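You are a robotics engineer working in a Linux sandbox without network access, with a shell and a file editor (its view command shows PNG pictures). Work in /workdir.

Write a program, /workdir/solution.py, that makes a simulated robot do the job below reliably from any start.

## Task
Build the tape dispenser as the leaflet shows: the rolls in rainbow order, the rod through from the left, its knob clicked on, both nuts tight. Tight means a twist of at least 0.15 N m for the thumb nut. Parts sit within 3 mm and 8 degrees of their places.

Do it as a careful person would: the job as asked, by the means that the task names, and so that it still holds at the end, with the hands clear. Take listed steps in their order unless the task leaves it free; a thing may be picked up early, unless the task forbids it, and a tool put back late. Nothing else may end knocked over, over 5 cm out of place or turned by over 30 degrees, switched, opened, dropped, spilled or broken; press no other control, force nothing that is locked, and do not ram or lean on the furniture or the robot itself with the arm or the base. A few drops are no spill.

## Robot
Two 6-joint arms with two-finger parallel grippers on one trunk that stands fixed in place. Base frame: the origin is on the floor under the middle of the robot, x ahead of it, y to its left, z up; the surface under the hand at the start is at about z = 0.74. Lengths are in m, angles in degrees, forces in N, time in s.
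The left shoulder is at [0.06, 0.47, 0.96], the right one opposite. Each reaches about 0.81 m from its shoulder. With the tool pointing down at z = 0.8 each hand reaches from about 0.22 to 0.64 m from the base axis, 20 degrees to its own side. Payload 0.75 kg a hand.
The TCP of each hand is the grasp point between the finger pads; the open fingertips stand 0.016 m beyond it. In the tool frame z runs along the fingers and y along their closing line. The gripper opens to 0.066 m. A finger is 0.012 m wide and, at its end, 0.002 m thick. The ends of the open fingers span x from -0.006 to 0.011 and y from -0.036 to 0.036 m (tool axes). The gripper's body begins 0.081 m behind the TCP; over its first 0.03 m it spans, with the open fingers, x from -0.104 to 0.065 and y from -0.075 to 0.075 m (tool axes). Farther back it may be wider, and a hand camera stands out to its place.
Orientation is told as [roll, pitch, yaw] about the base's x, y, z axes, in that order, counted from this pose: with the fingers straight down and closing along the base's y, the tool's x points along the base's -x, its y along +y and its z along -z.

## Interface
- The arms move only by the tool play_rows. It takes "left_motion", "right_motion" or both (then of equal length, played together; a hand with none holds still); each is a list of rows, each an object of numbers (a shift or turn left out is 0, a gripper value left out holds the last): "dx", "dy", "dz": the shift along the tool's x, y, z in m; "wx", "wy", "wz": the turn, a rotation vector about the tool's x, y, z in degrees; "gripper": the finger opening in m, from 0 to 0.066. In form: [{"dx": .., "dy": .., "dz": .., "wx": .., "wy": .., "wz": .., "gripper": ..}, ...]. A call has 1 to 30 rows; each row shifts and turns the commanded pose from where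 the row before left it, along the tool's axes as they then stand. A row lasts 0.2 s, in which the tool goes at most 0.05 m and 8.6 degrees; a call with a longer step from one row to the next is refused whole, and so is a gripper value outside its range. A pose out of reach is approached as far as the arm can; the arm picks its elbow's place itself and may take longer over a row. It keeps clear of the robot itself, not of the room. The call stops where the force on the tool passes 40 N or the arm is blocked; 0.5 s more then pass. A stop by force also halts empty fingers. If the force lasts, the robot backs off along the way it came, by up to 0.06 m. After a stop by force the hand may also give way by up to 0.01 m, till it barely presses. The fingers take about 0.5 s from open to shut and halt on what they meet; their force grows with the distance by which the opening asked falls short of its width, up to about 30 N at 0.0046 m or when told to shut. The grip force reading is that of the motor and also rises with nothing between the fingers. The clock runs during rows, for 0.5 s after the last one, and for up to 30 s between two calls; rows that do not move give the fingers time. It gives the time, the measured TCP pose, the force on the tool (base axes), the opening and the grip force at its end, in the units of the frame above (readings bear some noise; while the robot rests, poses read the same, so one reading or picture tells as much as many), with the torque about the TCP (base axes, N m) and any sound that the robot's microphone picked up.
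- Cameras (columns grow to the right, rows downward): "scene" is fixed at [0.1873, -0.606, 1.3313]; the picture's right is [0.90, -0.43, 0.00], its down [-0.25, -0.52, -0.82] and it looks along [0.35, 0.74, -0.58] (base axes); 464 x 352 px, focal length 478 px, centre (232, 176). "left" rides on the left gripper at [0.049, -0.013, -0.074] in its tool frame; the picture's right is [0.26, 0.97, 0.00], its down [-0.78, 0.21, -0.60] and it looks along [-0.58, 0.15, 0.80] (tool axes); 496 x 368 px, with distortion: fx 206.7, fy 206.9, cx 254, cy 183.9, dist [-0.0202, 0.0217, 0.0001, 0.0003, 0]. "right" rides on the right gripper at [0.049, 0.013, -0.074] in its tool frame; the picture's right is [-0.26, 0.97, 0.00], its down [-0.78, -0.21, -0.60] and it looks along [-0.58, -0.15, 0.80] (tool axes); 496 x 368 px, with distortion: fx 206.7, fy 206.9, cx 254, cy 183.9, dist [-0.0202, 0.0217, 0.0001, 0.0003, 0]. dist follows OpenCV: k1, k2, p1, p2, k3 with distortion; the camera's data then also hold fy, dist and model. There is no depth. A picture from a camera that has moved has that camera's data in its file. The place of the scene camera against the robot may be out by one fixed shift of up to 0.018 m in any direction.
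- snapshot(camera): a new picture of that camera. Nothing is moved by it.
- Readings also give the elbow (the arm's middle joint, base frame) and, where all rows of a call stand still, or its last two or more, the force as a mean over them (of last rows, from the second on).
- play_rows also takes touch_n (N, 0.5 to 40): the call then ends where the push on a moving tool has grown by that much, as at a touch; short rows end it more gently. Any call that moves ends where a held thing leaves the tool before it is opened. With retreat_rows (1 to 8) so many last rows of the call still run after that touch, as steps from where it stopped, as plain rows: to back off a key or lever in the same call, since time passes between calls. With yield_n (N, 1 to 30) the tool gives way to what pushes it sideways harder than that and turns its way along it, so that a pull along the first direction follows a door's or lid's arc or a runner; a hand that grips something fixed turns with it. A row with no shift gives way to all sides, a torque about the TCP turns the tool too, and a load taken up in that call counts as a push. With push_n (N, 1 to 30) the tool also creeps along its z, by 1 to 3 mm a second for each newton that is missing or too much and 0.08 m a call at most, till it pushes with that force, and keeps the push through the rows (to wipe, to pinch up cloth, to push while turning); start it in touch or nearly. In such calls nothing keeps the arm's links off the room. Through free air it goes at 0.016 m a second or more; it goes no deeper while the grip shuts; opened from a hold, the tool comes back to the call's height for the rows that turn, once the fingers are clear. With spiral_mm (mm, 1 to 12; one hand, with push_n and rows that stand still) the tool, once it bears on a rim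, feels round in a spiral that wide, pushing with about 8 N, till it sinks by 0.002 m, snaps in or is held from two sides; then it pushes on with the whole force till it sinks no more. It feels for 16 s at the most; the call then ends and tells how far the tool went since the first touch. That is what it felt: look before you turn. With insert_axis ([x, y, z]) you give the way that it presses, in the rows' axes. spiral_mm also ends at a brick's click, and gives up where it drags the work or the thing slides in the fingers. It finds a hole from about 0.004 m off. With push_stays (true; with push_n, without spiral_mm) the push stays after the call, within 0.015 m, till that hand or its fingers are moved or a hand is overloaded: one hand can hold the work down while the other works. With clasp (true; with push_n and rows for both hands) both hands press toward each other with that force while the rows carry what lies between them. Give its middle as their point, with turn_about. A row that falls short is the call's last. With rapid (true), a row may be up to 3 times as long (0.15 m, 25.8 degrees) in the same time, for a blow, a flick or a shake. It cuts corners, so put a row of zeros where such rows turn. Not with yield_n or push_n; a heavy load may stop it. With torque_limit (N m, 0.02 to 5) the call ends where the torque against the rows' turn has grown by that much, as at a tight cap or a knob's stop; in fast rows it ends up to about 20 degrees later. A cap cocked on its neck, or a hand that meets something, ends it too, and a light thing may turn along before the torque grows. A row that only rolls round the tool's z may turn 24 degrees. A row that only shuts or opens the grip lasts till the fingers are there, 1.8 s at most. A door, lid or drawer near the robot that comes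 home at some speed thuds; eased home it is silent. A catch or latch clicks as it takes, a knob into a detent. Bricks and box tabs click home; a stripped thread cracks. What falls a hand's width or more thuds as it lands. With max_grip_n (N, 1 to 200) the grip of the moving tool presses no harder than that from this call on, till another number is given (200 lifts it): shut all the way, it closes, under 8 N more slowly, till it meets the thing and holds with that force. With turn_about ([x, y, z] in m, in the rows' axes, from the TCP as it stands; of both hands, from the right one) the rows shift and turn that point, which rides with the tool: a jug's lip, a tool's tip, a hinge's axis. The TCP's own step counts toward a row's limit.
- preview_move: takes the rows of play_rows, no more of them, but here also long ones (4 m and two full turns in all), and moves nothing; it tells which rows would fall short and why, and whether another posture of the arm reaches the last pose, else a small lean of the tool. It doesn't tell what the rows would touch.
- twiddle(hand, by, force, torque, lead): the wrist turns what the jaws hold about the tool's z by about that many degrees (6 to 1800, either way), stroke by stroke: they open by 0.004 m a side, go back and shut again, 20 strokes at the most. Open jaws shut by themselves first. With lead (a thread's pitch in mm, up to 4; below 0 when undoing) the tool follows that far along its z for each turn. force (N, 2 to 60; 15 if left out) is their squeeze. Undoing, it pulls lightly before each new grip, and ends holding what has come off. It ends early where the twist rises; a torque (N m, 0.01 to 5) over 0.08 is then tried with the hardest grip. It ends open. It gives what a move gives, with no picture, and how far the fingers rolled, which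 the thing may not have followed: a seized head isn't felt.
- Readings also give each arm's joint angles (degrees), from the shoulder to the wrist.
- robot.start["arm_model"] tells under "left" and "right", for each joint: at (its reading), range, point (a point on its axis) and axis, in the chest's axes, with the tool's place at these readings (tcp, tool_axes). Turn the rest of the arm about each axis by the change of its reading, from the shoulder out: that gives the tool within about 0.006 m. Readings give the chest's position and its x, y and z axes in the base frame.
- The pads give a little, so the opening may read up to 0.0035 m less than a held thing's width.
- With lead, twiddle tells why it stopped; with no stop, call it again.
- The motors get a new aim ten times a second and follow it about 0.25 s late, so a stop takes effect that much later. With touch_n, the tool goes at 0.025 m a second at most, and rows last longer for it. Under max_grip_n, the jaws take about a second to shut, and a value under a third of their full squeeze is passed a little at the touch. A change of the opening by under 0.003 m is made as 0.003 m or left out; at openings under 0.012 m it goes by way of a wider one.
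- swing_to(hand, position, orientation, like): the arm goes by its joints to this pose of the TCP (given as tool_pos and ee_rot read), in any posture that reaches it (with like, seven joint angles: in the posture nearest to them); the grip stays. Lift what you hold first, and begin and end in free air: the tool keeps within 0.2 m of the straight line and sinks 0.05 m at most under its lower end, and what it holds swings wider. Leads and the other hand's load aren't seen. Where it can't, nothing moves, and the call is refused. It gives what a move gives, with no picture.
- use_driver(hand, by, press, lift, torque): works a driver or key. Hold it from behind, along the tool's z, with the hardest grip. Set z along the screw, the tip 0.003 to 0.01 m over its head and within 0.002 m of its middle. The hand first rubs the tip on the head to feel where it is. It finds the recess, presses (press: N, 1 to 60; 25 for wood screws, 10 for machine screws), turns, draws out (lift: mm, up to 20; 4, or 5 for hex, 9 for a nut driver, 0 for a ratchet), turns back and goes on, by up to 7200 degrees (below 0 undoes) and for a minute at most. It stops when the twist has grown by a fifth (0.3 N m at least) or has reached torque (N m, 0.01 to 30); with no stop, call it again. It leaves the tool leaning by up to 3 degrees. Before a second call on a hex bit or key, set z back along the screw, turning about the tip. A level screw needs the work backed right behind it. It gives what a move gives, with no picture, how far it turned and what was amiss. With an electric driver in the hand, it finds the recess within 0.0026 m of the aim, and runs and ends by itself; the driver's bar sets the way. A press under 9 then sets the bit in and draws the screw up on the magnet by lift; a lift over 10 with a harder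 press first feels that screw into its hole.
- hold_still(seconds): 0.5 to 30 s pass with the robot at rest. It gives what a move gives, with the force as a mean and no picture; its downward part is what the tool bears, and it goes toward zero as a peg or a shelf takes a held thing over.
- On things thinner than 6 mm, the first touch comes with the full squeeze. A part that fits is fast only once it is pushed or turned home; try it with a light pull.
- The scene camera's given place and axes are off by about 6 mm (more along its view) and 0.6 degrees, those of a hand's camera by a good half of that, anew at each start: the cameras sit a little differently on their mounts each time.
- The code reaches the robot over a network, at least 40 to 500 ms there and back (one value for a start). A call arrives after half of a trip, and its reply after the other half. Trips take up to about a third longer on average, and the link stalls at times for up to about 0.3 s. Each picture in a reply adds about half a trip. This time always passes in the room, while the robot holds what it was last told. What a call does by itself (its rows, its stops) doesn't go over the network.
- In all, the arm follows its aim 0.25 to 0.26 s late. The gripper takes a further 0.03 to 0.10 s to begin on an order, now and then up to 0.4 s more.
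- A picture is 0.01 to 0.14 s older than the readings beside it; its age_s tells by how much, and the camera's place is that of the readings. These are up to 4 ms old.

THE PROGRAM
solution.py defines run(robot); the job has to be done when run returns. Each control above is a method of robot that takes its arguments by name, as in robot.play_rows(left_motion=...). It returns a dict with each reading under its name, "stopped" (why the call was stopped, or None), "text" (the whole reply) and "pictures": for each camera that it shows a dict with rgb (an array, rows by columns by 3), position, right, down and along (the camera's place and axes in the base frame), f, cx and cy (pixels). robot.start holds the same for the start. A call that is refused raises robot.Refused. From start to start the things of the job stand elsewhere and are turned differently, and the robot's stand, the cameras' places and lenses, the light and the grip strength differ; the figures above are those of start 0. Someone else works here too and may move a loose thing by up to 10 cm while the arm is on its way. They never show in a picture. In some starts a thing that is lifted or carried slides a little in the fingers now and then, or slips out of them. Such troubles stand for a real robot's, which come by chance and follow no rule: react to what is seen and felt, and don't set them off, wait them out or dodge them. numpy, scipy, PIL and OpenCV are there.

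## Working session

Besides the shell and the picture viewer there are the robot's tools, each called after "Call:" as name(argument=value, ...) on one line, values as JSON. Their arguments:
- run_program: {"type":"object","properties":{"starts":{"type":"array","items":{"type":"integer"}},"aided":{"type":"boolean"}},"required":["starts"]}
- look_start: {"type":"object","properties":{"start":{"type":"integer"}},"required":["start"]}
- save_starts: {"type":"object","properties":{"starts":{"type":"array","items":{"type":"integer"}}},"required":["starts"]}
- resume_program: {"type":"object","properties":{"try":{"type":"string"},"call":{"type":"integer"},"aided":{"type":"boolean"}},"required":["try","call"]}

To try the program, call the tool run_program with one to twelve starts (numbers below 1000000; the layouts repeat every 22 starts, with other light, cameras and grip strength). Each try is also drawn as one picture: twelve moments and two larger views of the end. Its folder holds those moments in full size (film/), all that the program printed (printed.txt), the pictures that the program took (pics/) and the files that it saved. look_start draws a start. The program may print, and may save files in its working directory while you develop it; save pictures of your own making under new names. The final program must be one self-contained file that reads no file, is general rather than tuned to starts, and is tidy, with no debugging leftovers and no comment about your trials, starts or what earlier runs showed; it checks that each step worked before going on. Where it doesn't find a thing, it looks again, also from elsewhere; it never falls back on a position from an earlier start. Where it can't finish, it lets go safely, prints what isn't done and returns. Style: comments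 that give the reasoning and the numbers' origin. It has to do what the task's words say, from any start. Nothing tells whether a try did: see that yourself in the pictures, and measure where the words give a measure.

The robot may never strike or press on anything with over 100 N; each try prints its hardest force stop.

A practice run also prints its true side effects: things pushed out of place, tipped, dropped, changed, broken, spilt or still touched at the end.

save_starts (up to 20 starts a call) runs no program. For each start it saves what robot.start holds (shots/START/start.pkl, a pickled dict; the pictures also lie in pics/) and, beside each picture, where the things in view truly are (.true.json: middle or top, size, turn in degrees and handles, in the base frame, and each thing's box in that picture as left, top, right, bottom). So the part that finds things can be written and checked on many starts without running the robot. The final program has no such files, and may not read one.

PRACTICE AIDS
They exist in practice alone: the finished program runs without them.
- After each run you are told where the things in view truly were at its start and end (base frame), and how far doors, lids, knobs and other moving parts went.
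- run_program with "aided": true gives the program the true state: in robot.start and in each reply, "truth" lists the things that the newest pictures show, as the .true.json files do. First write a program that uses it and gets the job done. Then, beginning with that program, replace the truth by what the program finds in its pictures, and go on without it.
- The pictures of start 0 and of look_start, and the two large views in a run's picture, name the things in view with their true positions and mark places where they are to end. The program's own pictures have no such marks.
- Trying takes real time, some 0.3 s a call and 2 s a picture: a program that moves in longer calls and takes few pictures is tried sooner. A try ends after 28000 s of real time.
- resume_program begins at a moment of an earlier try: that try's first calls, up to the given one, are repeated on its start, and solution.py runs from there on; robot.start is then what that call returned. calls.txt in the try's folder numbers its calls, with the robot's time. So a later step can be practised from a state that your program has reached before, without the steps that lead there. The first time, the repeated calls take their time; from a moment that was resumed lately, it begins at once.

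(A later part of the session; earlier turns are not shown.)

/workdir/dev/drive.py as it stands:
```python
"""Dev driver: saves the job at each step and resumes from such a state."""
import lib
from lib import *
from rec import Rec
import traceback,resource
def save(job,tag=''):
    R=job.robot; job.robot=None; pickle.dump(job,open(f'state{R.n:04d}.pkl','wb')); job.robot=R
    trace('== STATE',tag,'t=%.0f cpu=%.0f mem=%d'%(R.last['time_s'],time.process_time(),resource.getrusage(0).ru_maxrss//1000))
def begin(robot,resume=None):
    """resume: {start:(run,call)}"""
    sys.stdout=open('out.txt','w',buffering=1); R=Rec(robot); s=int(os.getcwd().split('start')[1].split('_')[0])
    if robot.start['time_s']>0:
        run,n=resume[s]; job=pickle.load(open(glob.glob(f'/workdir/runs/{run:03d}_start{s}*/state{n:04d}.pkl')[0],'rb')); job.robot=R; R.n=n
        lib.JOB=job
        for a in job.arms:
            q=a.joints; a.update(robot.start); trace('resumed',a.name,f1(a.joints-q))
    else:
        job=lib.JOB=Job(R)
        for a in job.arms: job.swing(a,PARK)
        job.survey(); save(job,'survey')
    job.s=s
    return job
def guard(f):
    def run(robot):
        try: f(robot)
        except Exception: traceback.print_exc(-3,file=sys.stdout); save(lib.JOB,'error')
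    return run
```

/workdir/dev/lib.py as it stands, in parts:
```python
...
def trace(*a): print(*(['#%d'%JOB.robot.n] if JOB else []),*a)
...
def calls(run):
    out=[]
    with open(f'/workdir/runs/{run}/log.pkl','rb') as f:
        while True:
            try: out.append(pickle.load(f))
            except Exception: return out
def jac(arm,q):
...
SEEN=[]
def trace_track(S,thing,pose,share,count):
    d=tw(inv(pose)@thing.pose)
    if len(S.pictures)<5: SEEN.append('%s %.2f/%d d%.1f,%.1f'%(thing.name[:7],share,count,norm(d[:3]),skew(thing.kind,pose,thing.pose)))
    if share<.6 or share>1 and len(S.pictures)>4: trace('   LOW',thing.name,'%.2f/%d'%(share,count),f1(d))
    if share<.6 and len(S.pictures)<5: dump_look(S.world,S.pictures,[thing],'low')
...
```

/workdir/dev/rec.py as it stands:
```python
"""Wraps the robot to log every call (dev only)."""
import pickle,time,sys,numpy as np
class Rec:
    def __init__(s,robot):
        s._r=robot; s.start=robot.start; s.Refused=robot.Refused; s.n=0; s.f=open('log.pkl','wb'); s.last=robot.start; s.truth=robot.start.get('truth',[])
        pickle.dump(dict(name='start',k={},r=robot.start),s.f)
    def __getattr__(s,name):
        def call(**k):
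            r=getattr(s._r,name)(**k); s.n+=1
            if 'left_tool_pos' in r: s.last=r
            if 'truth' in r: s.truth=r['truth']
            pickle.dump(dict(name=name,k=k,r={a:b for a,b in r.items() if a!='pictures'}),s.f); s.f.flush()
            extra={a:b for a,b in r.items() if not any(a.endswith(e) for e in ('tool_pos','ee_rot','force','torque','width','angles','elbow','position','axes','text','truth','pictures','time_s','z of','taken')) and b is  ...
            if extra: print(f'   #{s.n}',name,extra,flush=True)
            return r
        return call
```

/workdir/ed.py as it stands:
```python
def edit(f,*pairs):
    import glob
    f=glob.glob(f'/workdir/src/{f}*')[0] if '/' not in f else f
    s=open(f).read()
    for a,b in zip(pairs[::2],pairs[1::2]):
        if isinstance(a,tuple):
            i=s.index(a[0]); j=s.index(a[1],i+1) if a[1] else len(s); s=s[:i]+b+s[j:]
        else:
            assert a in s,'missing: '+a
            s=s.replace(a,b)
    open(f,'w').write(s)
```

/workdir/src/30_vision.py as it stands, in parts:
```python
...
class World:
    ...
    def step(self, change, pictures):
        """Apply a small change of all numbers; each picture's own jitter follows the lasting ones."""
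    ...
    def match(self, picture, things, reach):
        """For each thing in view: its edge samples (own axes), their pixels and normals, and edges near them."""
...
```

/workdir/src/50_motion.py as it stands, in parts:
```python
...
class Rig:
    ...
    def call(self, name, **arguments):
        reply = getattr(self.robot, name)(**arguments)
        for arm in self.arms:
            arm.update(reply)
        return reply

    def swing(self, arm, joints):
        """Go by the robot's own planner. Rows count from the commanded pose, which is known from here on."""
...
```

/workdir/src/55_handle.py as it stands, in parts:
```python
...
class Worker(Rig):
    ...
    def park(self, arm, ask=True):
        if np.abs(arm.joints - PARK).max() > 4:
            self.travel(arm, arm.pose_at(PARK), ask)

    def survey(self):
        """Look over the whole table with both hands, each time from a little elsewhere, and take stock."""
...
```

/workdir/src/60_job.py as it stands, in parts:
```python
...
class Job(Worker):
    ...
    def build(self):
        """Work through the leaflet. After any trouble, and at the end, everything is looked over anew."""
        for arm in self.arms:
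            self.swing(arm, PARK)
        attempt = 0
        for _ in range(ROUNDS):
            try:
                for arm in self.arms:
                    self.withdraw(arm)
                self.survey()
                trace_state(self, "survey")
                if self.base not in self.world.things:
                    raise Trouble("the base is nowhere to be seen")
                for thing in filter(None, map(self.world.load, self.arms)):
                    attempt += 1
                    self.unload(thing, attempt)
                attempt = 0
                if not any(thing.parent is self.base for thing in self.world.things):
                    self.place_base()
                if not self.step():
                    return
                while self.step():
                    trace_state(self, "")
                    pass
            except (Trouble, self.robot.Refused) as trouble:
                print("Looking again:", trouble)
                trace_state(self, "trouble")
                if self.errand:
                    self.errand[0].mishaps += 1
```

```bash
cd /workdir && python3 - <<'E'
from ed import edit
edit('60','''        for arm in self.arms:
            self.swing(arm, PARK)
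        attempt = 0''','        attempt = 0','''                while self.step():
                    trace_state(self, "")
                    pass
''','''                while self.step():
                    trace_state(self, "")
                    pass
''')
edit('55','''        for arm in self.arms:
            self.park(arm)
''','''        for arm in self.arms:
            if not self.surveys:
                self.swing(arm, PARK)
            self.park(arm)
''')
edit('/workdir/dev/drive.py','''        for a in job.arms: job.swing(a,PARK)
        job.survey(); save(job,'survey')
''','',
'def begin(','lib.trace_state=save\ndef begin(',
"    R=job.robot; job.robot=None;","    if lib.SEEN: trace('   stock',' | '.join(lib.SEEN)); lib.SEEN.clear()\n    if os.path.exists('/workdir/tmp/limit') and tag!='error':\n        job.tr=getattr(job,'tr',0)+(tag=='trouble')\n    R=job.robot; job.robot=None;",
"//1000))\n","//1000))\n    if tag=='trouble' and job.tr>=int(open('/workdir/tmp/limit').read()): raise Enough\n",
"def save(","class Enough(Exception): pass\ndef save(",
"        except Exception:","        except Enough: pass\n        except Exception:",
"        lib.JOB=job\n","        lib.JOB=job; job.tr=0\n")
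edit('/workdir/dev/lib.py',"if len(S.pictures)<5: SEEN.append(","SEEN.append(")
edit('/workdir/dev/rec.py',"and b is not None}","and b is not None and not a.startswith(('stops so','stopped in'))}","print(f'   #{s.n}',name,extra,flush=True)","print(f'   #{s.n}',name,str(extra)[:120],flush=True)")
E
echo 3 > tmp/limit
cat > solution.py <<'E'
import sys; sys.path.insert(0,'/workdir/dev')
from drive import *
@guard
def run(robot):
    job=begin(robot)
    job.build(); save(job,'done')
E
(python3 tmp/d.py $(seq 0 21) > tmp/d1.txt 2>&1 &) ; sleep 45; cat tmp/d1.txt
```

```text
0 [285.9 145.9 -93.1] 14 rol:Traceback (most recent call last):
  File "/workdir/tmp/d.py", line 19, in <module>
    c,arm,tool,w,place=pl.transfer(th,seat); print('%s%.0f%s'%(arm.name[0],c,' ' if place is seat else '>'+(place.carrier.kind[0] if place.carrier else 'm').upper()+'>'),end='')
                       ~~~~~~~~~~~^^^^^^^^^
  File "/workdir/src/40_plan.py", line 172, in transfer
    grasps, takes, puts = GRASPS[thing.kind], self.takes(thing), self.puts(thing, seat)
                                              ~~~~~~~~~~^^^^^^^
  File "/workdir/src/40_plan.py", line 140, in takes
    return {arm: (costs + self.world.random.uniform(0, 2 * max(thing.mishaps - 1, 0), len(costs)), tools)
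                                                               ^^^^^^^^^^^^^
AttributeError: 'Thing' object has no attribute 'mishaps'
```

```bash
cd /workdir && echo "Thing.mishaps=0; Arm.in_step=True" >> dev/lib.py; (nohup python3 tmp/d.py $(seq 0 21) > tmp/d1.txt 2>&1 &) ; sleep 30; cat tmp/d1.txt
```

```text
0 [285.9 145.9 -93.1] 14 rol:l1 l0 l0 l0 l1 l1 div:l0 l0 l0 l0 l0 end:l0 l0 rod:l2 kno:r11 bar:l0 nut:r8>M>l0 r1 5+2s 223
1 [285.6 -61.5 243.2] 30 rol:l2 l0 l1 l1 l10 l10>R>l1 div:l5 l3 l2 l1 l1 end:l7>B>r1 l0 rod:l2 kno:r8 bar:l3 nut:r1 r0 4+2s 223
2 [269.2 97.6 -90.2] 20 rol:l0 l4 l1 l0 l2 l1 div:l1 l1 l0 l0 l0 end:r0 l0 rod:l2 kno:r6 bar:l7 nut:r2 r0 4+1s 223
3 [272.1 52.1 -80.7] 18 rol:l0 l0 l0 l1 l7 l6 div:l0 l0 l0 l0 l0 end:l0 l0 rod:l3 kno:r7 bar:l5 nut:r3 r2 5+2s 223
```

Call:
run_program(starts=[0,2,7,9,11,12,13,19], aided=true)

```text
start 0: the program ran to its end; ended at 725 s after 326 calls; force stops 0; side effects: roll orange is still touched; picture: runs/018_start0/film.png
truly, at the start (base frame, m): dispenser base middle [0.424, -0.151, 0.767], turned 57.0 degrees; end plate middle [0.423, 0.222, 0.776], turned -99.0 degrees; end plate middle [0.394, 0.038, 0.776], turned -99.0 degrees; divider middle [0.418, 0.191, 0.772], turned -99.0 degrees; divider middle [0.413, 0.16, 0.772], turned -99.0 degrees; divider middle [0.408, 0.13, 0.772], turned -99.0 degrees; divider middle [0.403, 0.099, 0.772], turned -99.0 degrees; divider middle [0.398, 0.068, 0.772], turned -99.0 degrees; spotted tape roll middle [0.507, 0.134, 0.769], turned -86.0 degrees; spotted tape roll middle [0.5, 0.236, 0.769], turned -86.0 degrees; spotted tape roll middle [0.511, 0.066, 0.769], turned -86.0 degrees; spotted tape roll middle [0.502, 0.202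, 0.769], turned -86.0 degrees; spotted tape roll middle [0.509, 0.1, 0.769], turned -86.0 degrees; spotted tape roll middle [0.504, 0.168, 0.769], turned -86.0 degrees; dispenser rod middle [0.62, 0.141, 0.762], turned -179.0 degrees; tear bar middle [0.532, 0.299, 0.746], turned -169.0 degrees
truly, at the end (base frame, m): dispenser base middle [0.285, 0.156, 0.767], turned -93.0 degrees; end plate middle [0.423, 0.222, 0.776], turned -99.0 degrees; end plate middle [0.394, 0.038, 0.776], turned -99.0 degrees; divider middle [0.418, 0.191, 0.772], turned -99.0 degrees; divider middle [0.413, 0.16, 0.772], turned -99.0 degrees; divider middle [0.408, 0.13, 0.772], turned -99.0 degrees; divider middle [0.403, 0.099, 0.772], turned -99.0 degrees; divider middle [0.398, 0.068, 0.772], turned -99.0 degrees; spotted tape roll middle [0.313, 0.24, 0.766], turned -94.0 degrees; spotted tape roll middle [0.312, 0.213, 0.788], turned -93.0 degrees; spotted tape roll middle [0.509, 0.067, 0.769], turned -86.0 degrees; spotted tape roll middle [0.308, 0.142, 0.771], turned -93.0 degrees; spotted tape roll middle [0.506, 0.101, 0.769], turned -86.0 degrees; spotted tape roll middle [0.305, 0.091, 0.771], turned -93.0 degrees; dispenser rod middle [0.62, 0.141, 0.762], turned -179.0 degrees; tear bar middle [0.532, 0.299, 0.746], turned -169.0 degrees

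start 2: the program ran to its end; ended at 1560 s after 802 calls; force stops 0; side effects: roll divider2 is still touched; picture: runs/018_start2/film.png
truly, at the start (base frame, m): dispenser base middle [0.399, -0.216, 0.767], turned -41.0 degrees; end plate middle [0.398, 0.154, 0.776], turned -92.0 degrees; end plate middle [0.392, -0.032, 0.776], turned -92.0 degrees; divider middle [0.397, 0.123, 0.772], turned -92.0 degrees; divider middle [0.396, 0.092, 0.772], turned -92.0 degrees; divider middle [0.395, 0.061, 0.772], turned -92.0 degrees; divider middle [0.394, 0.03, 0.772], turned -92.0 degrees; divider middle [0.393, -0.001, 0.772], turned -92.0 degrees; spotted tape roll middle [0.524, 0.059, 0.769], turned -90.0 degrees; spotted tape roll middle [0.557, 0.221, 0.76], turned 136.0 degrees; spotted tape roll middle [0.524, -0.009, 0.769], turned -90.0 degrees; spotted tape roll middle [0.524, 0.127, 0.769], turned -90.0 degrees; spotted tape roll middle [0.524, 0.025, 0.769], turned -90.0 degrees; spotted tape roll middle [0.524, 0.093, 0.769], turned -90.0 degrees; dispenser rod middle [0.641, 0.051, 0.762], turned -173.0 degrees; tear bar middle [0.595, 0.046, 0.762], turned -83.0 degrees
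truly, at the end (base frame, m): dispenser base middle [0.293, 0.139, 0.767], turned -88.0 degrees; end plate middle [0.515, -0.123, 0.767], turned 145.0 degrees; end plate middle [0.372, -0.302, 0.744], turned -51.0 degrees; divider middle [0.435, -0.065, 0.766], turned 156.0 degrees; divider middle [0.492, -0.104, 0.768], turned 140.0 degrees; divider middle [0.32, 0.115, 0.783], turned -89.0 degrees; divider middle [0.474, -0.091, 0.767], turned 143.0 degrees; divider middle [0.455, -0.079, 0.766], turned -28.0 degrees; spotted tape roll middle [0.51, -0.11, 0.761], turned 145.0 degrees; spotted tape roll middle [0.482, -0.103, 0.762], turned 140.0 degrees; spotted tape roll middle [0.465, -0.086, 0.762], turned -29.0 degrees; spotted tape roll middle [0.445, -0.078, 0.762], turned 151.0 degrees; spotted tape roll middle [0.42, -0.058, 0.762], turned 137.0 degrees; spotted tape roll middle [0.416, -0.017, 0.763], turned 152.0 degrees; dispenser rod middle [0.454, -0.078, 0.766], turned -139.0 degrees; tear bar middle [0.595, 0.046, 0.762], turned -83.0 degrees

start 7: the program ran to its end; ended at 1290 s after 594 calls; force stops 0; side effects: none; picture: runs/018_start7/film.png
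truly, at the start (base frame, m): dispenser base middle [0.394, -0.132, 0.767], turned 130.0 degrees; end plate middle [0.298, 0.243, 0.776], turned -71.0 degrees; end plate middle [0.358, 0.067, 0.776], turned -71.0 degrees; divider middle [0.308, 0.214, 0.772], turned -71.0 degrees; divider middle [0.318, 0.185, 0.772], turned -71.0 degrees; divider middle [0.328, 0.155, 0.772], turned -71.0 degrees; divider middle [0.338, 0.126, 0.772], turned -71.0 degrees; divider middle [0.348, 0.097, 0.772], turned -71.0 degrees; spotted tape roll middle [0.485, 0.131, 0.769], turned -81.0 degrees; spotted tape roll middle [0.463, 0.292, 0.747], turned -63.0 degrees; spotted tape roll middle [0.496, 0.064, 0.769], turned -81.0 degrees; spotted tape roll middle [0.559, 0.302, 0.747], turned 0.0 degrees; spotted tape roll middle [0.491, 0.097, 0.769], turned -81.0 degrees; spotted tape roll middle [0.48, 0.164, 0.769], turned -81.0 degrees; dispenser rod middle [0.64, 0.115, 0.762], turned 177.0 degrees; tear bar middle [0.589, 0.149, 0.762], turned -83.0 degrees
truly, at the end (base frame, m): dispenser base middle [0.283, -0.077, 0.767], turned -99.0 degrees; end plate middle [0.298, 0.243, 0.776], turned -73.0 degrees; end plate middle [0.352, 0.065, 0.776], turned -73.0 degrees; divider middle [0.365, -0.06, 0.751], turned 171.0 degrees; divider middle [0.315, -0.03, 0.772], turned 81.0 degrees; divider middle [0.307, -0.081, 0.772], turned 81.0 degrees; divider middle [0.303, -0.107, 0.772], turned 81.0 degrees; divider middle [0.298, -0.133, 0.772], turned 81.0 degrees; spotted tape roll middle [0.317, -0.017, 0.771], turned -99.0 degrees; spotted tape roll middle [0.313, -0.042, 0.771], turned -99.0 degrees; spotted tape roll middle [0.309, -0.068, 0.771], turned -99.0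 degrees; spotted tape roll middle [0.305, -0.093, 0.771], turned -99.0 degrees; spotted tape roll middle [0.301, -0.119, 0.771], turned -99.0 degrees; spotted tape roll middle [0.296, -0.146, 0.771], turned -99.0 degrees; dispenser rod middle [0.64, 0.115, 0.762], turned 177.0 degrees; tear bar middle [0.589, 0.149, 0.762], turned -83.0 degrees

start 9: the program ran to its end; ended at 1318 s after 609 calls; force stops 0; side effects: none; picture: runs/018_start9/film.png
truly, at the start (base frame, m): dispenser base middle [0.46, -0.131, 0.767], turned -107.0 degrees; end plate middle [0.397, 0.215, 0.776], turned -129.0 degrees; end plate middle [0.279, 0.071, 0.776], turned -129.0 degrees; divider middle [0.377, 0.191, 0.772], turned -129.0 degrees; divider middle [0.357, 0.167, 0.772], turned -129.0 degrees; divider middle [0.338, 0.143, 0.772], turned -129.0 degrees; divider middle [0.318, 0.119, 0.772], turned -129.0 degrees; divider middle [0.298, 0.095, 0.772], turned -129.0 degrees; spotted tape roll middle [0.51, 0.14, 0.769], turned -90.0 degrees; spotted tape roll middle [0.413, 0.306, 0.747], turned -70.0 degrees; spotted tape roll middle [0.51, 0.072, 0.769], turned -90.0 degrees; spotted tape roll middle [0.51, 0.208, 0.769], turned -90.0 degrees; spotted tape roll middle [0.51, 0.106, 0.769], turned -90.0 degrees; spotted tape roll middle [0.51, 0.174, 0.769], turned -90.0 degrees; dispenser rod middle [0.628, 0.14, 0.762], turned 175.0 degrees; tear bar middle [0.582, 0.145, 0.762], turned -95.0 degrees
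truly, at the end (base frame, m): dispenser base middle [0.364, -0.047, 0.767], turned -118.0 degrees; end plate middle [0.423, 0.013, 0.776], turned -118.0 degrees; end plate middle [0.348, -0.129, 0.776], turned -118.0 degrees; divider middle [0.361, -0.104, 0.772], turned 62.0 degrees; divider middle [0.373, -0.081, 0.772], turned 62.0 degrees; divider middle [0.41, -0.012, 0.772], turned -118.0 degrees; divider middle [0.398, -0.035, 0.772], turned -118.0 degrees; divider middle [0.386, -0.058, 0.772], turned -118.0 degrees; spotted tape roll middle [0.416, -0.001, 0.771], turned -118.0 degrees; spotted tape roll middle [0.403, -0.024, 0.771], turned -118.0 degrees; spotted tape roll middle [0.391, -0.047, 0.771], turned -118.0 degrees; spotted tape roll middle [0.379, -0.071, 0.771], turned -118.0 degrees; spotted tape roll middle [0.367, -0.093, 0.771], turned -118.0 degrees; spotted tape roll middle [0.355, -0.116, 0.771], turned -118.0 degrees; dispenser rod middle [0.628, 0.14, 0.762], turned 175.0 degrees; tear bar middle [0.582, 0.145, 0.762], turned -95.0 degrees

start 11: the program ran to its end; ended at 1622 s after 753 calls; force stops 1, the hardest at 40 N; side effects: roll cheek1 is still touched; roll knob is still touched; picture: runs/018_start11/film.png
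truly, at the start (base frame, m): dispenser base middle [0.422, -0.265, 0.767], turned -70.0 degrees; end plate middle [0.428, 0.121, 0.776], turned -94.0 degrees; end plate middle [0.416, -0.064, 0.776], turned -94.0 degrees; divider middle [0.426, 0.09, 0.772], turned -94.0 degrees; divider middle [0.424, 0.059, 0.772], turned -94.0 degrees; divider middle [0.422, 0.028, 0.772], turned -94.0 degrees; divider middle [0.42, -0.002, 0.772], turned -94.0 degrees; divider middle [0.418, -0.033, 0.772], turned -94.0 degrees; spotted tape roll middle [0.519, -0.015, 0.769], turned -93.0 degrees; spotted tape roll middle [0.636, 0.136, 0.747], turned -170.0 degrees; spotted tape roll middle [0.515, -0.083, 0.769], turned -93.0 degrees; spotted tape roll middle [0.523, 0.053, 0.769], turned -93.0 degrees; spotted tape roll middle [0.517, -0.049, 0.769], turned -93.0 degrees; spotted tape roll middle [0.521, 0.019, 0.769], turned -93.0 degrees; dispenser rod middle [0.638, -0.103, 0.762], turned -177.0 degrees; tear bar middle [0.592, -0.105, 0.762], turned -87.0 degrees
truly, at the end (base frame, m): dispenser base middle [0.284, -0.05, 0.767], turned -90.0 degrees; end plate middle [0.308, 0.025, 0.782], turned -90.0 degrees; end plate middle [0.31, -0.128, 0.778], turned -89.0 degrees; divider middle [0.308, -0.026, 0.776], turned -90.0 degrees; divider middle [0.308, 0.0, 0.777], turned -90.0 degrees; divider middle [0.308, -0.052, 0.775], turned -90.0 degrees; divider middle [0.308, -0.078, 0.775], turned 90.0 degrees; divider middle [0.309, -0.103, 0.774], turned -90.0 degrees; dispenser rod middle [0.308, -0.049, 0.777], turned 171.0 degrees; tear bar middle [0.591, -0.105, 0.762], turned -87.0 degrees; rod knob middle [0.31, -0.15, 0.774], turned 61.0 degrees; thumb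 nut middle [0.588, -0.312, 0.747], turned -1.0 degrees; thumb nut middle [0.578, -0.374, 0.747], turned 140.0 degrees; plate holder middle [0.42, 0.028, 0.748], turned -94.0 degrees; ink swatch middle [0.424, 0.215, 0.791], turned -91.0 degrees; tape holder middle [0.517, -0.015, 0.747], turned -93.0 degrees

start 12: the program ran to its end; ended at 1405 s after 722 calls; force stops 1, the hardest at 40 N; side effects: roll knob is still touched; picture: runs/018_start12/film.png
truly, at the start (base frame, m): dispenser base middle [0.424, -0.165, 0.767], turned -102.0 degrees; end plate middle [0.317, 0.157, 0.776], turned -51.0 degrees; end plate middle [0.434, 0.013, 0.776], turned -51.0 degrees; divider middle [0.337, 0.133, 0.772], turned -51.0 degrees; divider middle [0.356, 0.109, 0.772], turned -51.0 degrees; divider middle [0.376, 0.085, 0.772], turned -51.0 degrees; divider middle [0.395, 0.061, 0.772], turned -51.0 degrees; divider middle [0.415, 0.037, 0.772], turned -51.0 degrees; spotted tape roll middle [0.534, 0.085, 0.769], turned -87.0 degrees; spotted tape roll middle [0.56, 0.252, 0.747], turned 47.0 degrees; spotted tape roll middle [0.538, 0.017, 0.769], turned -87.0 degrees; spotted tape roll middle [0.53, 0.153, 0.769], turned -87.0 degrees; spotted tape roll middle [0.536, 0.051, 0.769], turned -87.0 degrees; spotted tape roll middle [0.532, 0.119, 0.769], turned -87.0 degrees; dispenser rod middle [0.688, 0.104, 0.762], turned -167.0 degrees; tear bar middle [0.642, 0.094, 0.762], turned -77.0 degrees
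truly, at the end (base frame, m): dispenser base middle [0.292, -0.32, 0.778], turned -102.0 degrees; end plate middle [0.387, -0.438, 0.877], turned -173.0 degrees; end plate middle [0.32, -0.446, 0.974], turned -173.0 degrees; divider middle [0.363, -0.439, 0.909], turned 7.0 degrees; divider middle [0.372, -0.437, 0.893], turned -173.0 degrees; divider middle [0.342, -0.441, 0.94], turned 7.0 degrees; divider middle [0.352, -0.439, 0.924], turned 7.0 degrees; divider middle [0.332, -0.441, 0.956], turned 7.0 degrees; spotted tape roll middle [0.371, -0.431, 0.882], turned -173.0 degrees; spotted tape roll middle [0.364, -0.433, 0.899], turned -173.0 degrees; spotted tape roll middle [0.353, -0.431, 0.915], turned -173.0 degrees; spotted tape roll middle [0.341, -0.434, 0.929], turned -173.0 degrees; spotted tape roll middle [0.336, -0.433, 0.948], turned -173.0 degrees; spotted tape roll middle [0.324, -0.435, 0.963], turned -173.0 degrees; dispenser rod middle [0.343, -0.441, 0.94], turned -136.0 degrees; tear bar middle [0.641, 0.094, 0.762], turned -77.0 degrees

start 13: the program ran to its end; ended at 845 s after 435 calls; force stops 0; side effects: none; picture: runs/018_start13/film.png
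truly, at the start (base frame, m): dispenser base middle [0.371, -0.081, 0.767], turned 16.0 degrees; end plate middle [0.394, 0.225, 0.776], turned -85.0 degrees; end plate middle [0.41, 0.04, 0.776], turned -85.0 degrees; divider middle [0.397, 0.195, 0.772], turned -85.0 degrees; divider middle [0.399, 0.164, 0.772], turned -85.0 degrees; divider middle [0.402, 0.133, 0.772], turned -85.0 degrees; divider middle [0.405, 0.102, 0.772], turned -85.0 degrees; divider middle [0.408, 0.071, 0.772], turned -85.0 degrees; spotted tape roll middle [0.499, 0.141, 0.769], turned -95.0 degrees; spotted tape roll middle [0.348, 0.297, 0.747], turned -149.0 degrees; spotted tape roll middle [0.493, 0.074, 0.769], turned -95.0 degrees; spotted tape roll middle [0.575, 0.269, 0.747], turned 153.0 degrees; spotted tape roll middle [0.496, 0.107, 0.769], turned -95.0 degrees; spotted tape roll middle [0.503, 0.175, 0.769], turned -95.0 degrees; dispenser rod middle [0.63, 0.101, 0.762], turned -179.0 degrees; tear bar middle [0.583, 0.102, 0.762], turned -89.0 degrees
truly, at the end (base frame, m): dispenser base middle [0.285, 0.077, 0.767], turned -84.0 degrees; end plate middle [0.394, 0.226, 0.776], turned -85.0 degrees; end plate middle [0.41, 0.04, 0.776], turned -84.0 degrees; divider middle [0.306, 0.105, 0.772], turned -84.0 degrees; divider middle [0.311, 0.053, 0.772], turned -84.0 degrees; divider middle [0.309, 0.079, 0.772], turned -84.0 degrees; divider middle [0.365, 0.06, 0.758], turned -40.0 degrees; divider middle [0.303, 0.131, 0.772], turned -84.0 degrees; spotted tape roll middle [0.302, 0.144, 0.771], turned -84.0 degrees; spotted tape roll middle [0.305, 0.117, 0.771], turned -84.0 degrees; spotted tape roll middle [0.307, 0.093, 0.771], turned 96.0 degrees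; spotted tape roll middle [0.31, 0.065, 0.771], turned -84.0 degrees; spotted tape roll middle [0.312, 0.041, 0.771], turned -84.0 degrees; spotted tape roll middle [0.315, 0.015, 0.771], turned -84.0 degrees; dispenser rod middle [0.63, 0.101, 0.762], turned -179.0 degrees; tear bar middle [0.583, 0.102, 0.762], turned -89.0 degrees

start 19: the program ran to its end; ended at 1366 s after 801 calls; force stops 1, the hardest at 40 N; side effects: roll cheek1 is still touched; roll knob is still touched; picture: runs/018_start19/film.png
truly, at the start (base frame, m): dispenser base middle [0.449, -0.207, 0.767], turned -64.0 degrees; end plate middle [0.415, 0.157, 0.776], turned -92.0 degrees; end plate middle [0.409, -0.029, 0.776], turned -92.0 degrees; divider middle [0.414, 0.126, 0.772], turned -92.0 degrees; divider middle [0.413, 0.095, 0.772], turned -92.0 degrees; divider middle [0.412, 0.064, 0.772], turned -92.0 degrees; divider middle [0.411, 0.033, 0.772], turned -92.0 degrees; divider middle [0.41, 0.002, 0.772], turned -92.0 degrees; spotted tape roll middle [0.508, 0.099, 0.769], turned -84.0 degrees; spotted tape roll middle [0.498, 0.201, 0.769], turned -84.0 degrees; spotted tape roll middle [0.514, 0.031, 0.769], turned -84.0 degrees; spotted tape roll middle [0.501, 0.167, 0.769], turned -84.0 degrees; spotted tape roll middle [0.511, 0.065, 0.769], turned -84.0 degrees; spotted tape roll middle [0.505, 0.133, 0.769], turned -84.0 degrees; dispenser rod middle [0.635, 0.186, 0.762], turned 178.0 degrees; tear bar middle [0.348, 0.01, 0.746], turned -90.0 degrees
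truly, at the end (base frame, m): dispenser base middle [0.269, 0.123, 0.767], turned -94.0 degrees; end plate middle [0.299, 0.2, 0.777], turned -94.0 degrees; end plate middle [0.291, 0.06, 0.79], turned -90.0 degrees; divider middle [0.294, 0.107, 0.782], turned -94.0 degrees; divider middle [0.295, 0.127, 0.779], turned -94.0 degrees; divider middle [0.292, 0.08, 0.784], turned -90.0 degrees; divider middle [0.297, 0.175, 0.775], turned -94.0 degrees; divider middle [0.296, 0.15, 0.777], turned 86.0 degrees; spotted tape roll middle [0.297, 0.186, 0.771], turned 86.0 degrees; spotted tape roll middle [0.296, 0.161, 0.771], turned -94.0 degrees; spotted tape roll middle [0.294, 0.137, 0.772], turned -94.0 degrees; spotted tape roll middle [0.29, 0.069, 0.777], turned -90.0 degrees; dispenser rod middle [0.295, 0.14, 0.779], turned -173.0 degrees; tear bar middle [0.348, 0.01, 0.746], turned -90.0 degrees; rod knob middle [0.29, 0.04, 0.788], turned -156.0 degrees; thumb nut middle [0.58, -0.098, 0.747], turned -26.0 degrees
```

```bash
cd /workdir; cat > t <<'E'
#!/bin/bash
# t run [before]: troubles of a run, with some lines before each
for d in /workdir/runs/$1_start*; do echo "=== $(basename $d)"; grep -v ' stock \|^ *[~^]' $d/out.txt | sed 's/  */ /g' | grep -B${2:-0} --no-group-separator 'Looking again\|Error\|STATE done' | cut -c1-${W:-170}; done
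E
chmod +x t; ./t 018 2
```

```text
=== 018_start0
#109 gone [1.3 2.5 -6.0] [0.4 0.1 14.3]
#114 LOW orange roll 0.36/83 [-0.2 0.4 -0.3 -0.0 -0.2 0.3]
Looking again: the orange roll is not seen where it was expected
#176 gone [1.9 0.1 -5.9] [-6.7 10.5 10.8]
#180 LOW orange roll 0.33/58 [-0.2 0.3 0.1 0.0 0.7 0.1]
Looking again: the orange roll is not seen where it was expected
#326 LOW red roll 0.49/95 [0.6 -0.2 0.6 0.1 0.6 -0.0]
#326 see lr base 0.87/319 d0.3,0.0 | red rol 0.49/95 d0.9,0.6 | red rol 9.00/0 d5.1,15.9
Looking again: the red roll does not go home
=== 018_start11
#137 see l orange 0.93/56 d0.8,0.2
#144 grip orange roll [17.1 3.1 9.1 -0.1 1.3 -0.8] width 0.0 of 42
Looking again: the jaws did not close on the orange roll as they should
#219 rests red roll [0.4 0.0 0.3 -0.0 0.5 -0.6]
#219 fetch violet roll left 3.8 lean 22 to base [65.0 24.0 31.0]
Looking again: the right hand finds no clear way
#753 LOW base 0.46/147 [-0.5 0.7 -0.0 -0.0 -0.0 0.0]
#753 LOW rod 0.57/30 [-0.7 -0.0 -0.1 0.0 -0.6 0.0]
Looking again: the rod is not seen where it was expected
=== 018_start12
#631 LOW base 0.47/143 [1.5 1.5 -0.0 0.0 -0.0 -0.5]
#631 LOW rod 0.30/30 [0.0 0.3 0.1 -0.0 0.0 -1.0]
Looking again: the rod is not seen where it was expected
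#679 LOW base 0.02/1181 [1.5 0.7 0.0 -0.0 -0.0 0.3]
#679 == STATE survey t=1287 cpu=179 mem=268
Looking again: the base is nowhere to be seen
#722 LOW nut 0.07/297 [-0.2 -0.2 0.1 -0.0 -0.3 0.0]
#722 == STATE survey t=1405 cpu=299 mem=276
Looking again: the base is nowhere to be seen
=== 018_start13
#256 grip divider [0.2 0.0 -0.7 0.3 -0.3 0.0] width 3.0 of 4
 #259 play_rows {'stopped': 'stopped in row 5 (left hand): the held thing left the tool; the commanded pose is now the measured one'}
Looking again: the divider has left the fingers
#389 == STATE t=748 cpu=57 mem=268
#389 fetch divider left 1000.4 lean 180 to base [52.0 24.0 33.0]
Looking again: no hand can bring the divider to its place
#435 == STATE survey t=845 cpu=65 mem=268
#435 fetch divider left 1000.3 lean 180 to base [52.0 24.0 33.0]
Looking again: no hand can bring the divider to its place
=== 018_start19
#149 feed 11 aim [-0.8 -3.2 0.0] start [-1.1 -3.7 -0.1]
#150 gone [-0.8 -3.6 -5.5] [-0.7 1.5 14.9]
Looking again: the orange roll does not go home
#399 plate [0.2 0.2 2.0 0.1 0.1 -0.6]
#404 LOW divider 0.49/65 [0.2 0.6 -0.1 -0.2 0.8 -1.1]
Looking again: the divider is not seen where it was expected
#801 see l base 0.43/91 d1.6,0.8 | base 9.00/0 d7.5,1.0 | rod 0.38/16 d0.3,0.1 | rod 9.00/0 d14.8,2.9 | yellow 0.44/9 d0.5,0.2 | green r 0.00/0 d0.0,0.0
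#801 rests rod [-14.7 -0.4 1.5 -12.8 -2.9 -0.6]
Looking again: the knob does not go home
=== 018_start2
#641 gone [10.5 -0.0 -1.2] [-10.4 8.7 4.8]
#647 LOW rod 0.55/47 [-1.1 0.1 0.1 -0.0 0.2 -0.1]
Looking again: the rod is not seen where it was expected
#702 grip divider [1.1 -0.3 -0.6 0.4 0.6 0.2] width 49.3 of 50
#707 LOW divider 0.53/125 [-1.3 0.1 -0.3 0.4 0.5 -0.5]
Looking again: the divider is not seen where it was expected
#802 see lr base 0.96/426 d1.0,0.2 | divider 0.93/118 d0.1,0.9
#802 plate [-1.1 2.4 11.4 0.2 0.3 -0.8]
Looking again: the divider does not go home
=== 018_start7
#460 grip divider [0.7 0.4 -1.4 0.3 0.4 -0.1] width 2.9 of 4
 #464 play_rows {'stopped': 'stopped in row 6 (left hand): the held thing left the tool; the commanded pose is now the measured one'}
Looking again: the divider has left the fingers
#548 see lr base 0.77/229 d0.2,0.1 | divider 0.78/82 d0.8,0.4 | yellow 0.93/57 d0.9,0.5 | green r 0.96/27 d0.5,0.5
#548 rests divider [0.3 0.7 0.2 0.2 -0.1 -0.3]
Looking again: a divider is nowhere to be seen
#594 == STATE survey t=1290 cpu=99 mem=278
#594 fetch divider right 1000.3 lean 180 to base [-26.0 24.0 33.0]
Looking again: no hand can bring the divider to its place
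=== 018_start9
#91 grip orange roll [0.7 0.7 -0.5 -0.5 0.3 -0.1] width 41.2 of 42
#97 LOW orange roll 0.57/107 [0.6 -0.4 -0.1 0.2 0.8 0.5]
Looking again: the orange roll is not seen where it was expected
#324 see lr base 0.81/400 d0.1,0.1 | divider 0.93/59 d0.5,0.6
#324 plate [2.0 1.4 11.1 0.3 -0.1 0.3]
Looking again: the divider does not go home
#609 == STATE t=1317 cpu=76 mem=240
#609 fetch red roll right 1006.5 lean 28 to base [-65.0 24.0 31.0]
Looking again: no hand can bring the red roll to its place
```

```bash
cd /workdir && cat > p <<'E'
#!/bin/bash
# p start from to: lines of the latest run's log
d=$(ls -d /workdir/runs/${R:-*}_start$1 | tail -1); grep -v ' stock ' $d/out.txt | sed 's/  */ /g' | awk -v a=$2 -v b=$3 '{if (match($0,/#[0-9]+/)) n=substr($0,RSTART+1,RLENGTH-1)+0; if (n>=a && n<=b) print}' | cut -c1-${W:-150}
E
chmod +x p; ./p 0 72 114; ./p 19 60 118 | tail -22; ./v 0 45 96 114 19:150 2>&1 | tail -1; ls runs/018_start0/looks/*.pkl | head -14 | xargs -n1 basename | tr '\n' ' '
```

```text
#72 see l roll ra 0.86/85 d0.3,0.1 | orange 1.00/25 d0.8,0.3
#80 grip orange roll [0.7 0.8 0.4 -0.0 -0.3 -0.0] width 14.2 of 15
#85 see lr base 0.95/672 d0.2,0.0 | orange 0.93/61 d0.7,0.3
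#88 see lr base 0.94/586 d0.1,0.1 | orange 0.96/73 d0.5,0.8
#89 feed 0 aim [0.0 0.0 0.0] start [-0.3 0.0 -1.6]
#90 gone [1.6 2.4 -4.4] [-1.5 1.1 15.8]
#91 feed 1 aim [-0.0 -0.0 0.0] start [-0.4 1.0 -1.0]
#92 gone [0.6 2.6 -4.8] [2.9 -0.9 14.9]
#93 feed 2 aim [-0.1 -0.5 0.0] start [-0.6 -1.9 -0.4]
#94 gone [-0.1 -1.0 -5.1] [-0.2 2.2 14.1]
#97 see lr base 0.95/585 d0.3,0.0 | orange 0.85/73 d2.7,0.4
#101 feed 3 aim [-0.2 -1.8 0.0] start [0.9 -0.9 -0.4]
#102 gone [1.2 0.6 -4.7] [-2.8 3.0 14.5]
#104 feed 4 aim [0.8 -0.3 0.0] start [0.7 0.3 -1.1]
#105 gone [0.7 2.3 -5.5] [-0.5 0.7 13.6]
#108 feed 5 aim [1.8 1.3 -0.0] start [1.5 1.9 -1.4]
#109 gone [1.3 2.5 -6.0] [0.4 0.1 14.3]
#114 LOW orange roll 0.36/83 [-0.2 0.4 -0.3 -0.0 -0.2 0.3]
Looking again: the orange roll is not seen where it was expected
#114 == STATE trouble t=265 cpu=31 mem=229
#61 see l base 0.99/299 d0.6,0.0
#68 grip base [-0.4 -0.4 -0.8 0.7 -0.2 -0.0] width 34.3 of 35
#73 see l base 0.99/302 d0.6,0.6
#73 rests base [-0.6 0.0 0.0 0.0 0.0 0.6]
#73 fetch orange roll left 0.1 lean 0 to base [-39.0 24.0 31.0]
#75 see l roll ra 0.86/84 d0.4,0.1 | orange 1.00/25 d0.6,0.6
#83 grip orange roll [-0.2 -0.2 -0.5 0.0 -0.2 -0.1] width 14.0 of 15
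#88 see lr base 0.92/650 d0.1,0.0 | orange 0.73/62 d2.2,0.4 | orange 9.00/0 d3.4,2.1
#91 see lr base 0.92/548 d0.1,0.0 | orange 0.90/73 d0.4,0.4
#95 feed 0 aim [0.0 0.0 0.0] start [0.4 -0.0 -2.2]
#96 gone [1.8 1.8 -4.0] [5.4 -5.7 15.4]
#100 feed 1 aim [-0.0 -0.0 0.0] start [0.0 -0.3 -1.8]
#101 gone [0.7 0.7 -4.7] [5.3 -4.2 18.3]
#103 feed 2 aim [-0.2 0.2 0.0] start [-0.6 -0.5 -0.8]
#104 gone [-1.2 -0.6 -4.8] [4.1 -3.1 17.6]
#107 see lr base 0.91/543 d0.4,0.0 | orange 0.85/72 d2.1,0.3
#111 feed 3 aim [0.3 3.0 -0.0] start [0.0 2.1 -2.4]
#112 gone [-0.4 1.4 -4.2] [2.7 0.5 19.1]
#114 feed 4 aim [0.5 -2.1 0.0] start [0.2 -3.3 -1.3]
#115 gone [-0.8 -3.2 -4.2] [3.7 -3.5 18.4]
IndexError: list index out of range
look0048.pkl look0059.pkl look0062.pkl look0070.pkl look0072.pkl look0085.pkl look0088.pkl look0097.pkl look0162.pkl look0171.pkl look0174.pkl look0227.pkl look0235.pkl look0237.pkl 
```

```bash
cd /workdir && ./v 0 50 88 97 114 19:91; grep 'orange' runs/018_start*/out.txt | grep 'fetch\|rests\|grip' | sed 's/  */ /g; s/runs.018_//; s/.out.txt//' | cut -c1-110 | head -32; python3 - <<'E'
import sys; sys.path.insert(0,'dev')
from lib import *
L=calls('018_start0')
for n in (0,114):
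  for t in L[n]['r']['truth']:
    if 'roll' in t['name']: print(n,t)
E
```

```text
start0:#70 fetch orange roll left 0.0 lean 0 to base [-39.0 24.0 31.0]
start0:#80 grip orange roll [0.7 0.8 0.4 -0.0 -0.3 -0.0] width 14.2 of 15
start0:#160 fetch orange roll left 6.4 lean 44 to base [-39.0 24.0 31.0]
start0:#167 grip orange roll [-1.2 -0.7 -0.3 -0.2 -0.6 0.1] width 41.3 of 42
start0:#225 fetch orange roll left 8.9 lean 54 to base [-39.0 24.0 31.0]
start0:#231 grip orange roll [-1.1 -0.8 -0.0 0.2 0.4 -0.1] width 40.9 of 42
start0:#242 rests orange roll [-0.2 -0.2 0.2 -0.0 -0.0 -0.2]
start11:#134 fetch orange roll left 5.4 lean 44 to base [-39.0 24.0 31.0]
start11:#144 grip orange roll [17.1 3.1 9.1 -0.1 1.3 -0.8] width 0.0 of 42
start11:#291 fetch orange roll left 7.4 lean 34 to base [-39.0 24.0 31.0]
start11:#298 grip orange roll [-0.9 0.1 0.1 -0.0 0.0 0.0] width 41.2 of 42
start11:#367 rests orange roll [-5.6 0.8 0.0 -16.9 -29.0 -2.2]
start11:#367 fetch orange roll left 1.0 lean 9 to base [-39.0 24.0 31.0]
start11:#377 grip orange roll [-0.5 0.9 -1.5 0.2 -0.1 -0.2] width 40.8 of 42
start11:#396 rests orange roll [-0.7 -0.1 0.0 0.0 0.6 -0.1]
start12:#130 fetch orange roll left 6.7 lean 34 to base [-39.0 24.0 31.0]
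start12:#135 grip orange roll [0.0 -0.0 1.0 0.3 0.1 -0.2] width 41.5 of 42
start12:#151 rests orange roll [0.9 -0.5 0.5 0.0 0.0 0.1]
start13:#58 fetch orange roll left 4.1 lean 46 to base [-39.0 24.0 31.0]
start13:#67 grip orange roll [-0.1 0.2 -0.7 -0.0 0.5 -0.1] width 40.3 of 42
start13:#82 rests orange roll [0.2 -0.1 -0.5 -0.0 0.3 0.1]
start19:#73 fetch orange roll left 0.1 lean 0 to base [-39.0 24.0 31.0]
start19:#83 grip orange roll [-0.2 -0.2 -0.5 0.0 -0.2 -0.1] width 14.0 of 15
start19:#216 rests orange roll [-0.3 0.1 -0.4 -0.0 0.2 0.2]
start2:#119 fetch orange roll left 0.4 lean 22 to base [-39.0 24.0 31.0]
start2:#127 grip orange roll [-0.9 0.0 -1.2 0.1 -0.7 0.1] width 14.1 of 15
start2:#147 rests orange roll [-0.7 -0.0 0.2 -0.0 0.1 -0.4]
start7:#63 fetch orange roll left 8.5 lean 35 to roll rack [68.0 0.0 28.8]
start7:#71 grip orange roll [0.8 -0.6 -0.2 -0.3 0.1 -0.1] width 40.9 of 42
start7:#93 rests orange roll [-0.4 -0.1 0.4 -0.0 0.1 1.0]
start7:#93 fetch orange roll left 0.4 lean 0 to base [-39.0 24.0 31.0]
start7:#100 grip orange roll [-0.9 -0.7 -0.7 0.2 -0.3 0.0] width 14.3 of 15
0 {'name': 'spotted tape roll', 'centre': [0.507, 0.134, 0.769], 'size': [0.015, 0.042, 0.042], 'yaw': -86.0, 'tilt': 0, 'foot_top_z': [0.748, 0.79]}
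0 {'name': 'spotted tape roll', 'centre': [0.5, 0.236, 0.769], 'size': [0.015, 0.042, 0.042], 'yaw': -86.0, 'tilt': 0, 'foot_top_z': [0.748, 0.79]}
0 {'name': 'spotted tape roll', 'centre': [0.511, 0.066, 0.769], 'size': [0.015, 0.042, 0.042], 'yaw': -86.0, 'tilt': 0, 'foot_top_z': [0.748, 0.79]}
0 {'name': 'spotted tape roll', 'centre': [0.502, 0.202, 0.769], 'size': [0.015, 0.042, 0.042], 'yaw': -86.0, 'tilt': 0, 'foot_top_z': [0.748, 0.79]}
0 {'name': 'spotted tape roll', 'centre': [0.509, 0.1, 0.769], 'size': [0.015, 0.042, 0.042], 'yaw': -86.0, 'tilt': 0, 'foot_top_z': [0.748, 0.79]}
0 {'name': 'spotted tape roll', 'centre': [0.504, 0.168, 0.769], 'size': [0.015, 0.042, 0.042], 'yaw': -86.0, 'tilt': 0, 'foot_top_z': [0.748, 0.79]}
114 {'name': 'spotted tape roll', 'centre': [0.506, 0.134, 0.769], 'size': [0.015, 0.042, 0.042], 'yaw': -86.0, 'tilt': 0, 'foot_top_z': [0.748, 0.79]}
114 {'name': 'spotted tape roll', 'centre': [0.304, 0.179, 0.763], 'size': [0.015, 0.042, 0.042], 'yaw': -129.0, 'tilt': 90, 'foot_top_z': [0.756, 0.771]}
114 {'name': 'spotted tape roll', 'centre': [0.511, 0.066, 0.769], 'size': [0.015, 0.042, 0.042], 'yaw': -86.0, 'tilt': 0, 'foot_top_z': [0.748, 0.79]}
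114 {'name': 'spotted tape roll', 'centre': [0.502, 0.202, 0.769], 'size': [0.015, 0.042, 0.042], 'yaw': -86.0, 'tilt': 0, 'foot_top_z': [0.748, 0.79]}
114 {'name': 'spotted tape roll', 'centre': [0.509, 0.1, 0.769], 'size': [0.015, 0.042, 0.042], 'yaw': -86.0, 'tilt': 0, 'foot_top_z': [0.748, 0.79]}
114 {'name': 'spotted tape roll', 'centre': [0.504, 0.168, 0.769], 'size': [0.015, 0.042, 0.042], 'yaw': -86.0, 'tilt': 0, 'foot_top_z': [0.748, 0.79]}
```

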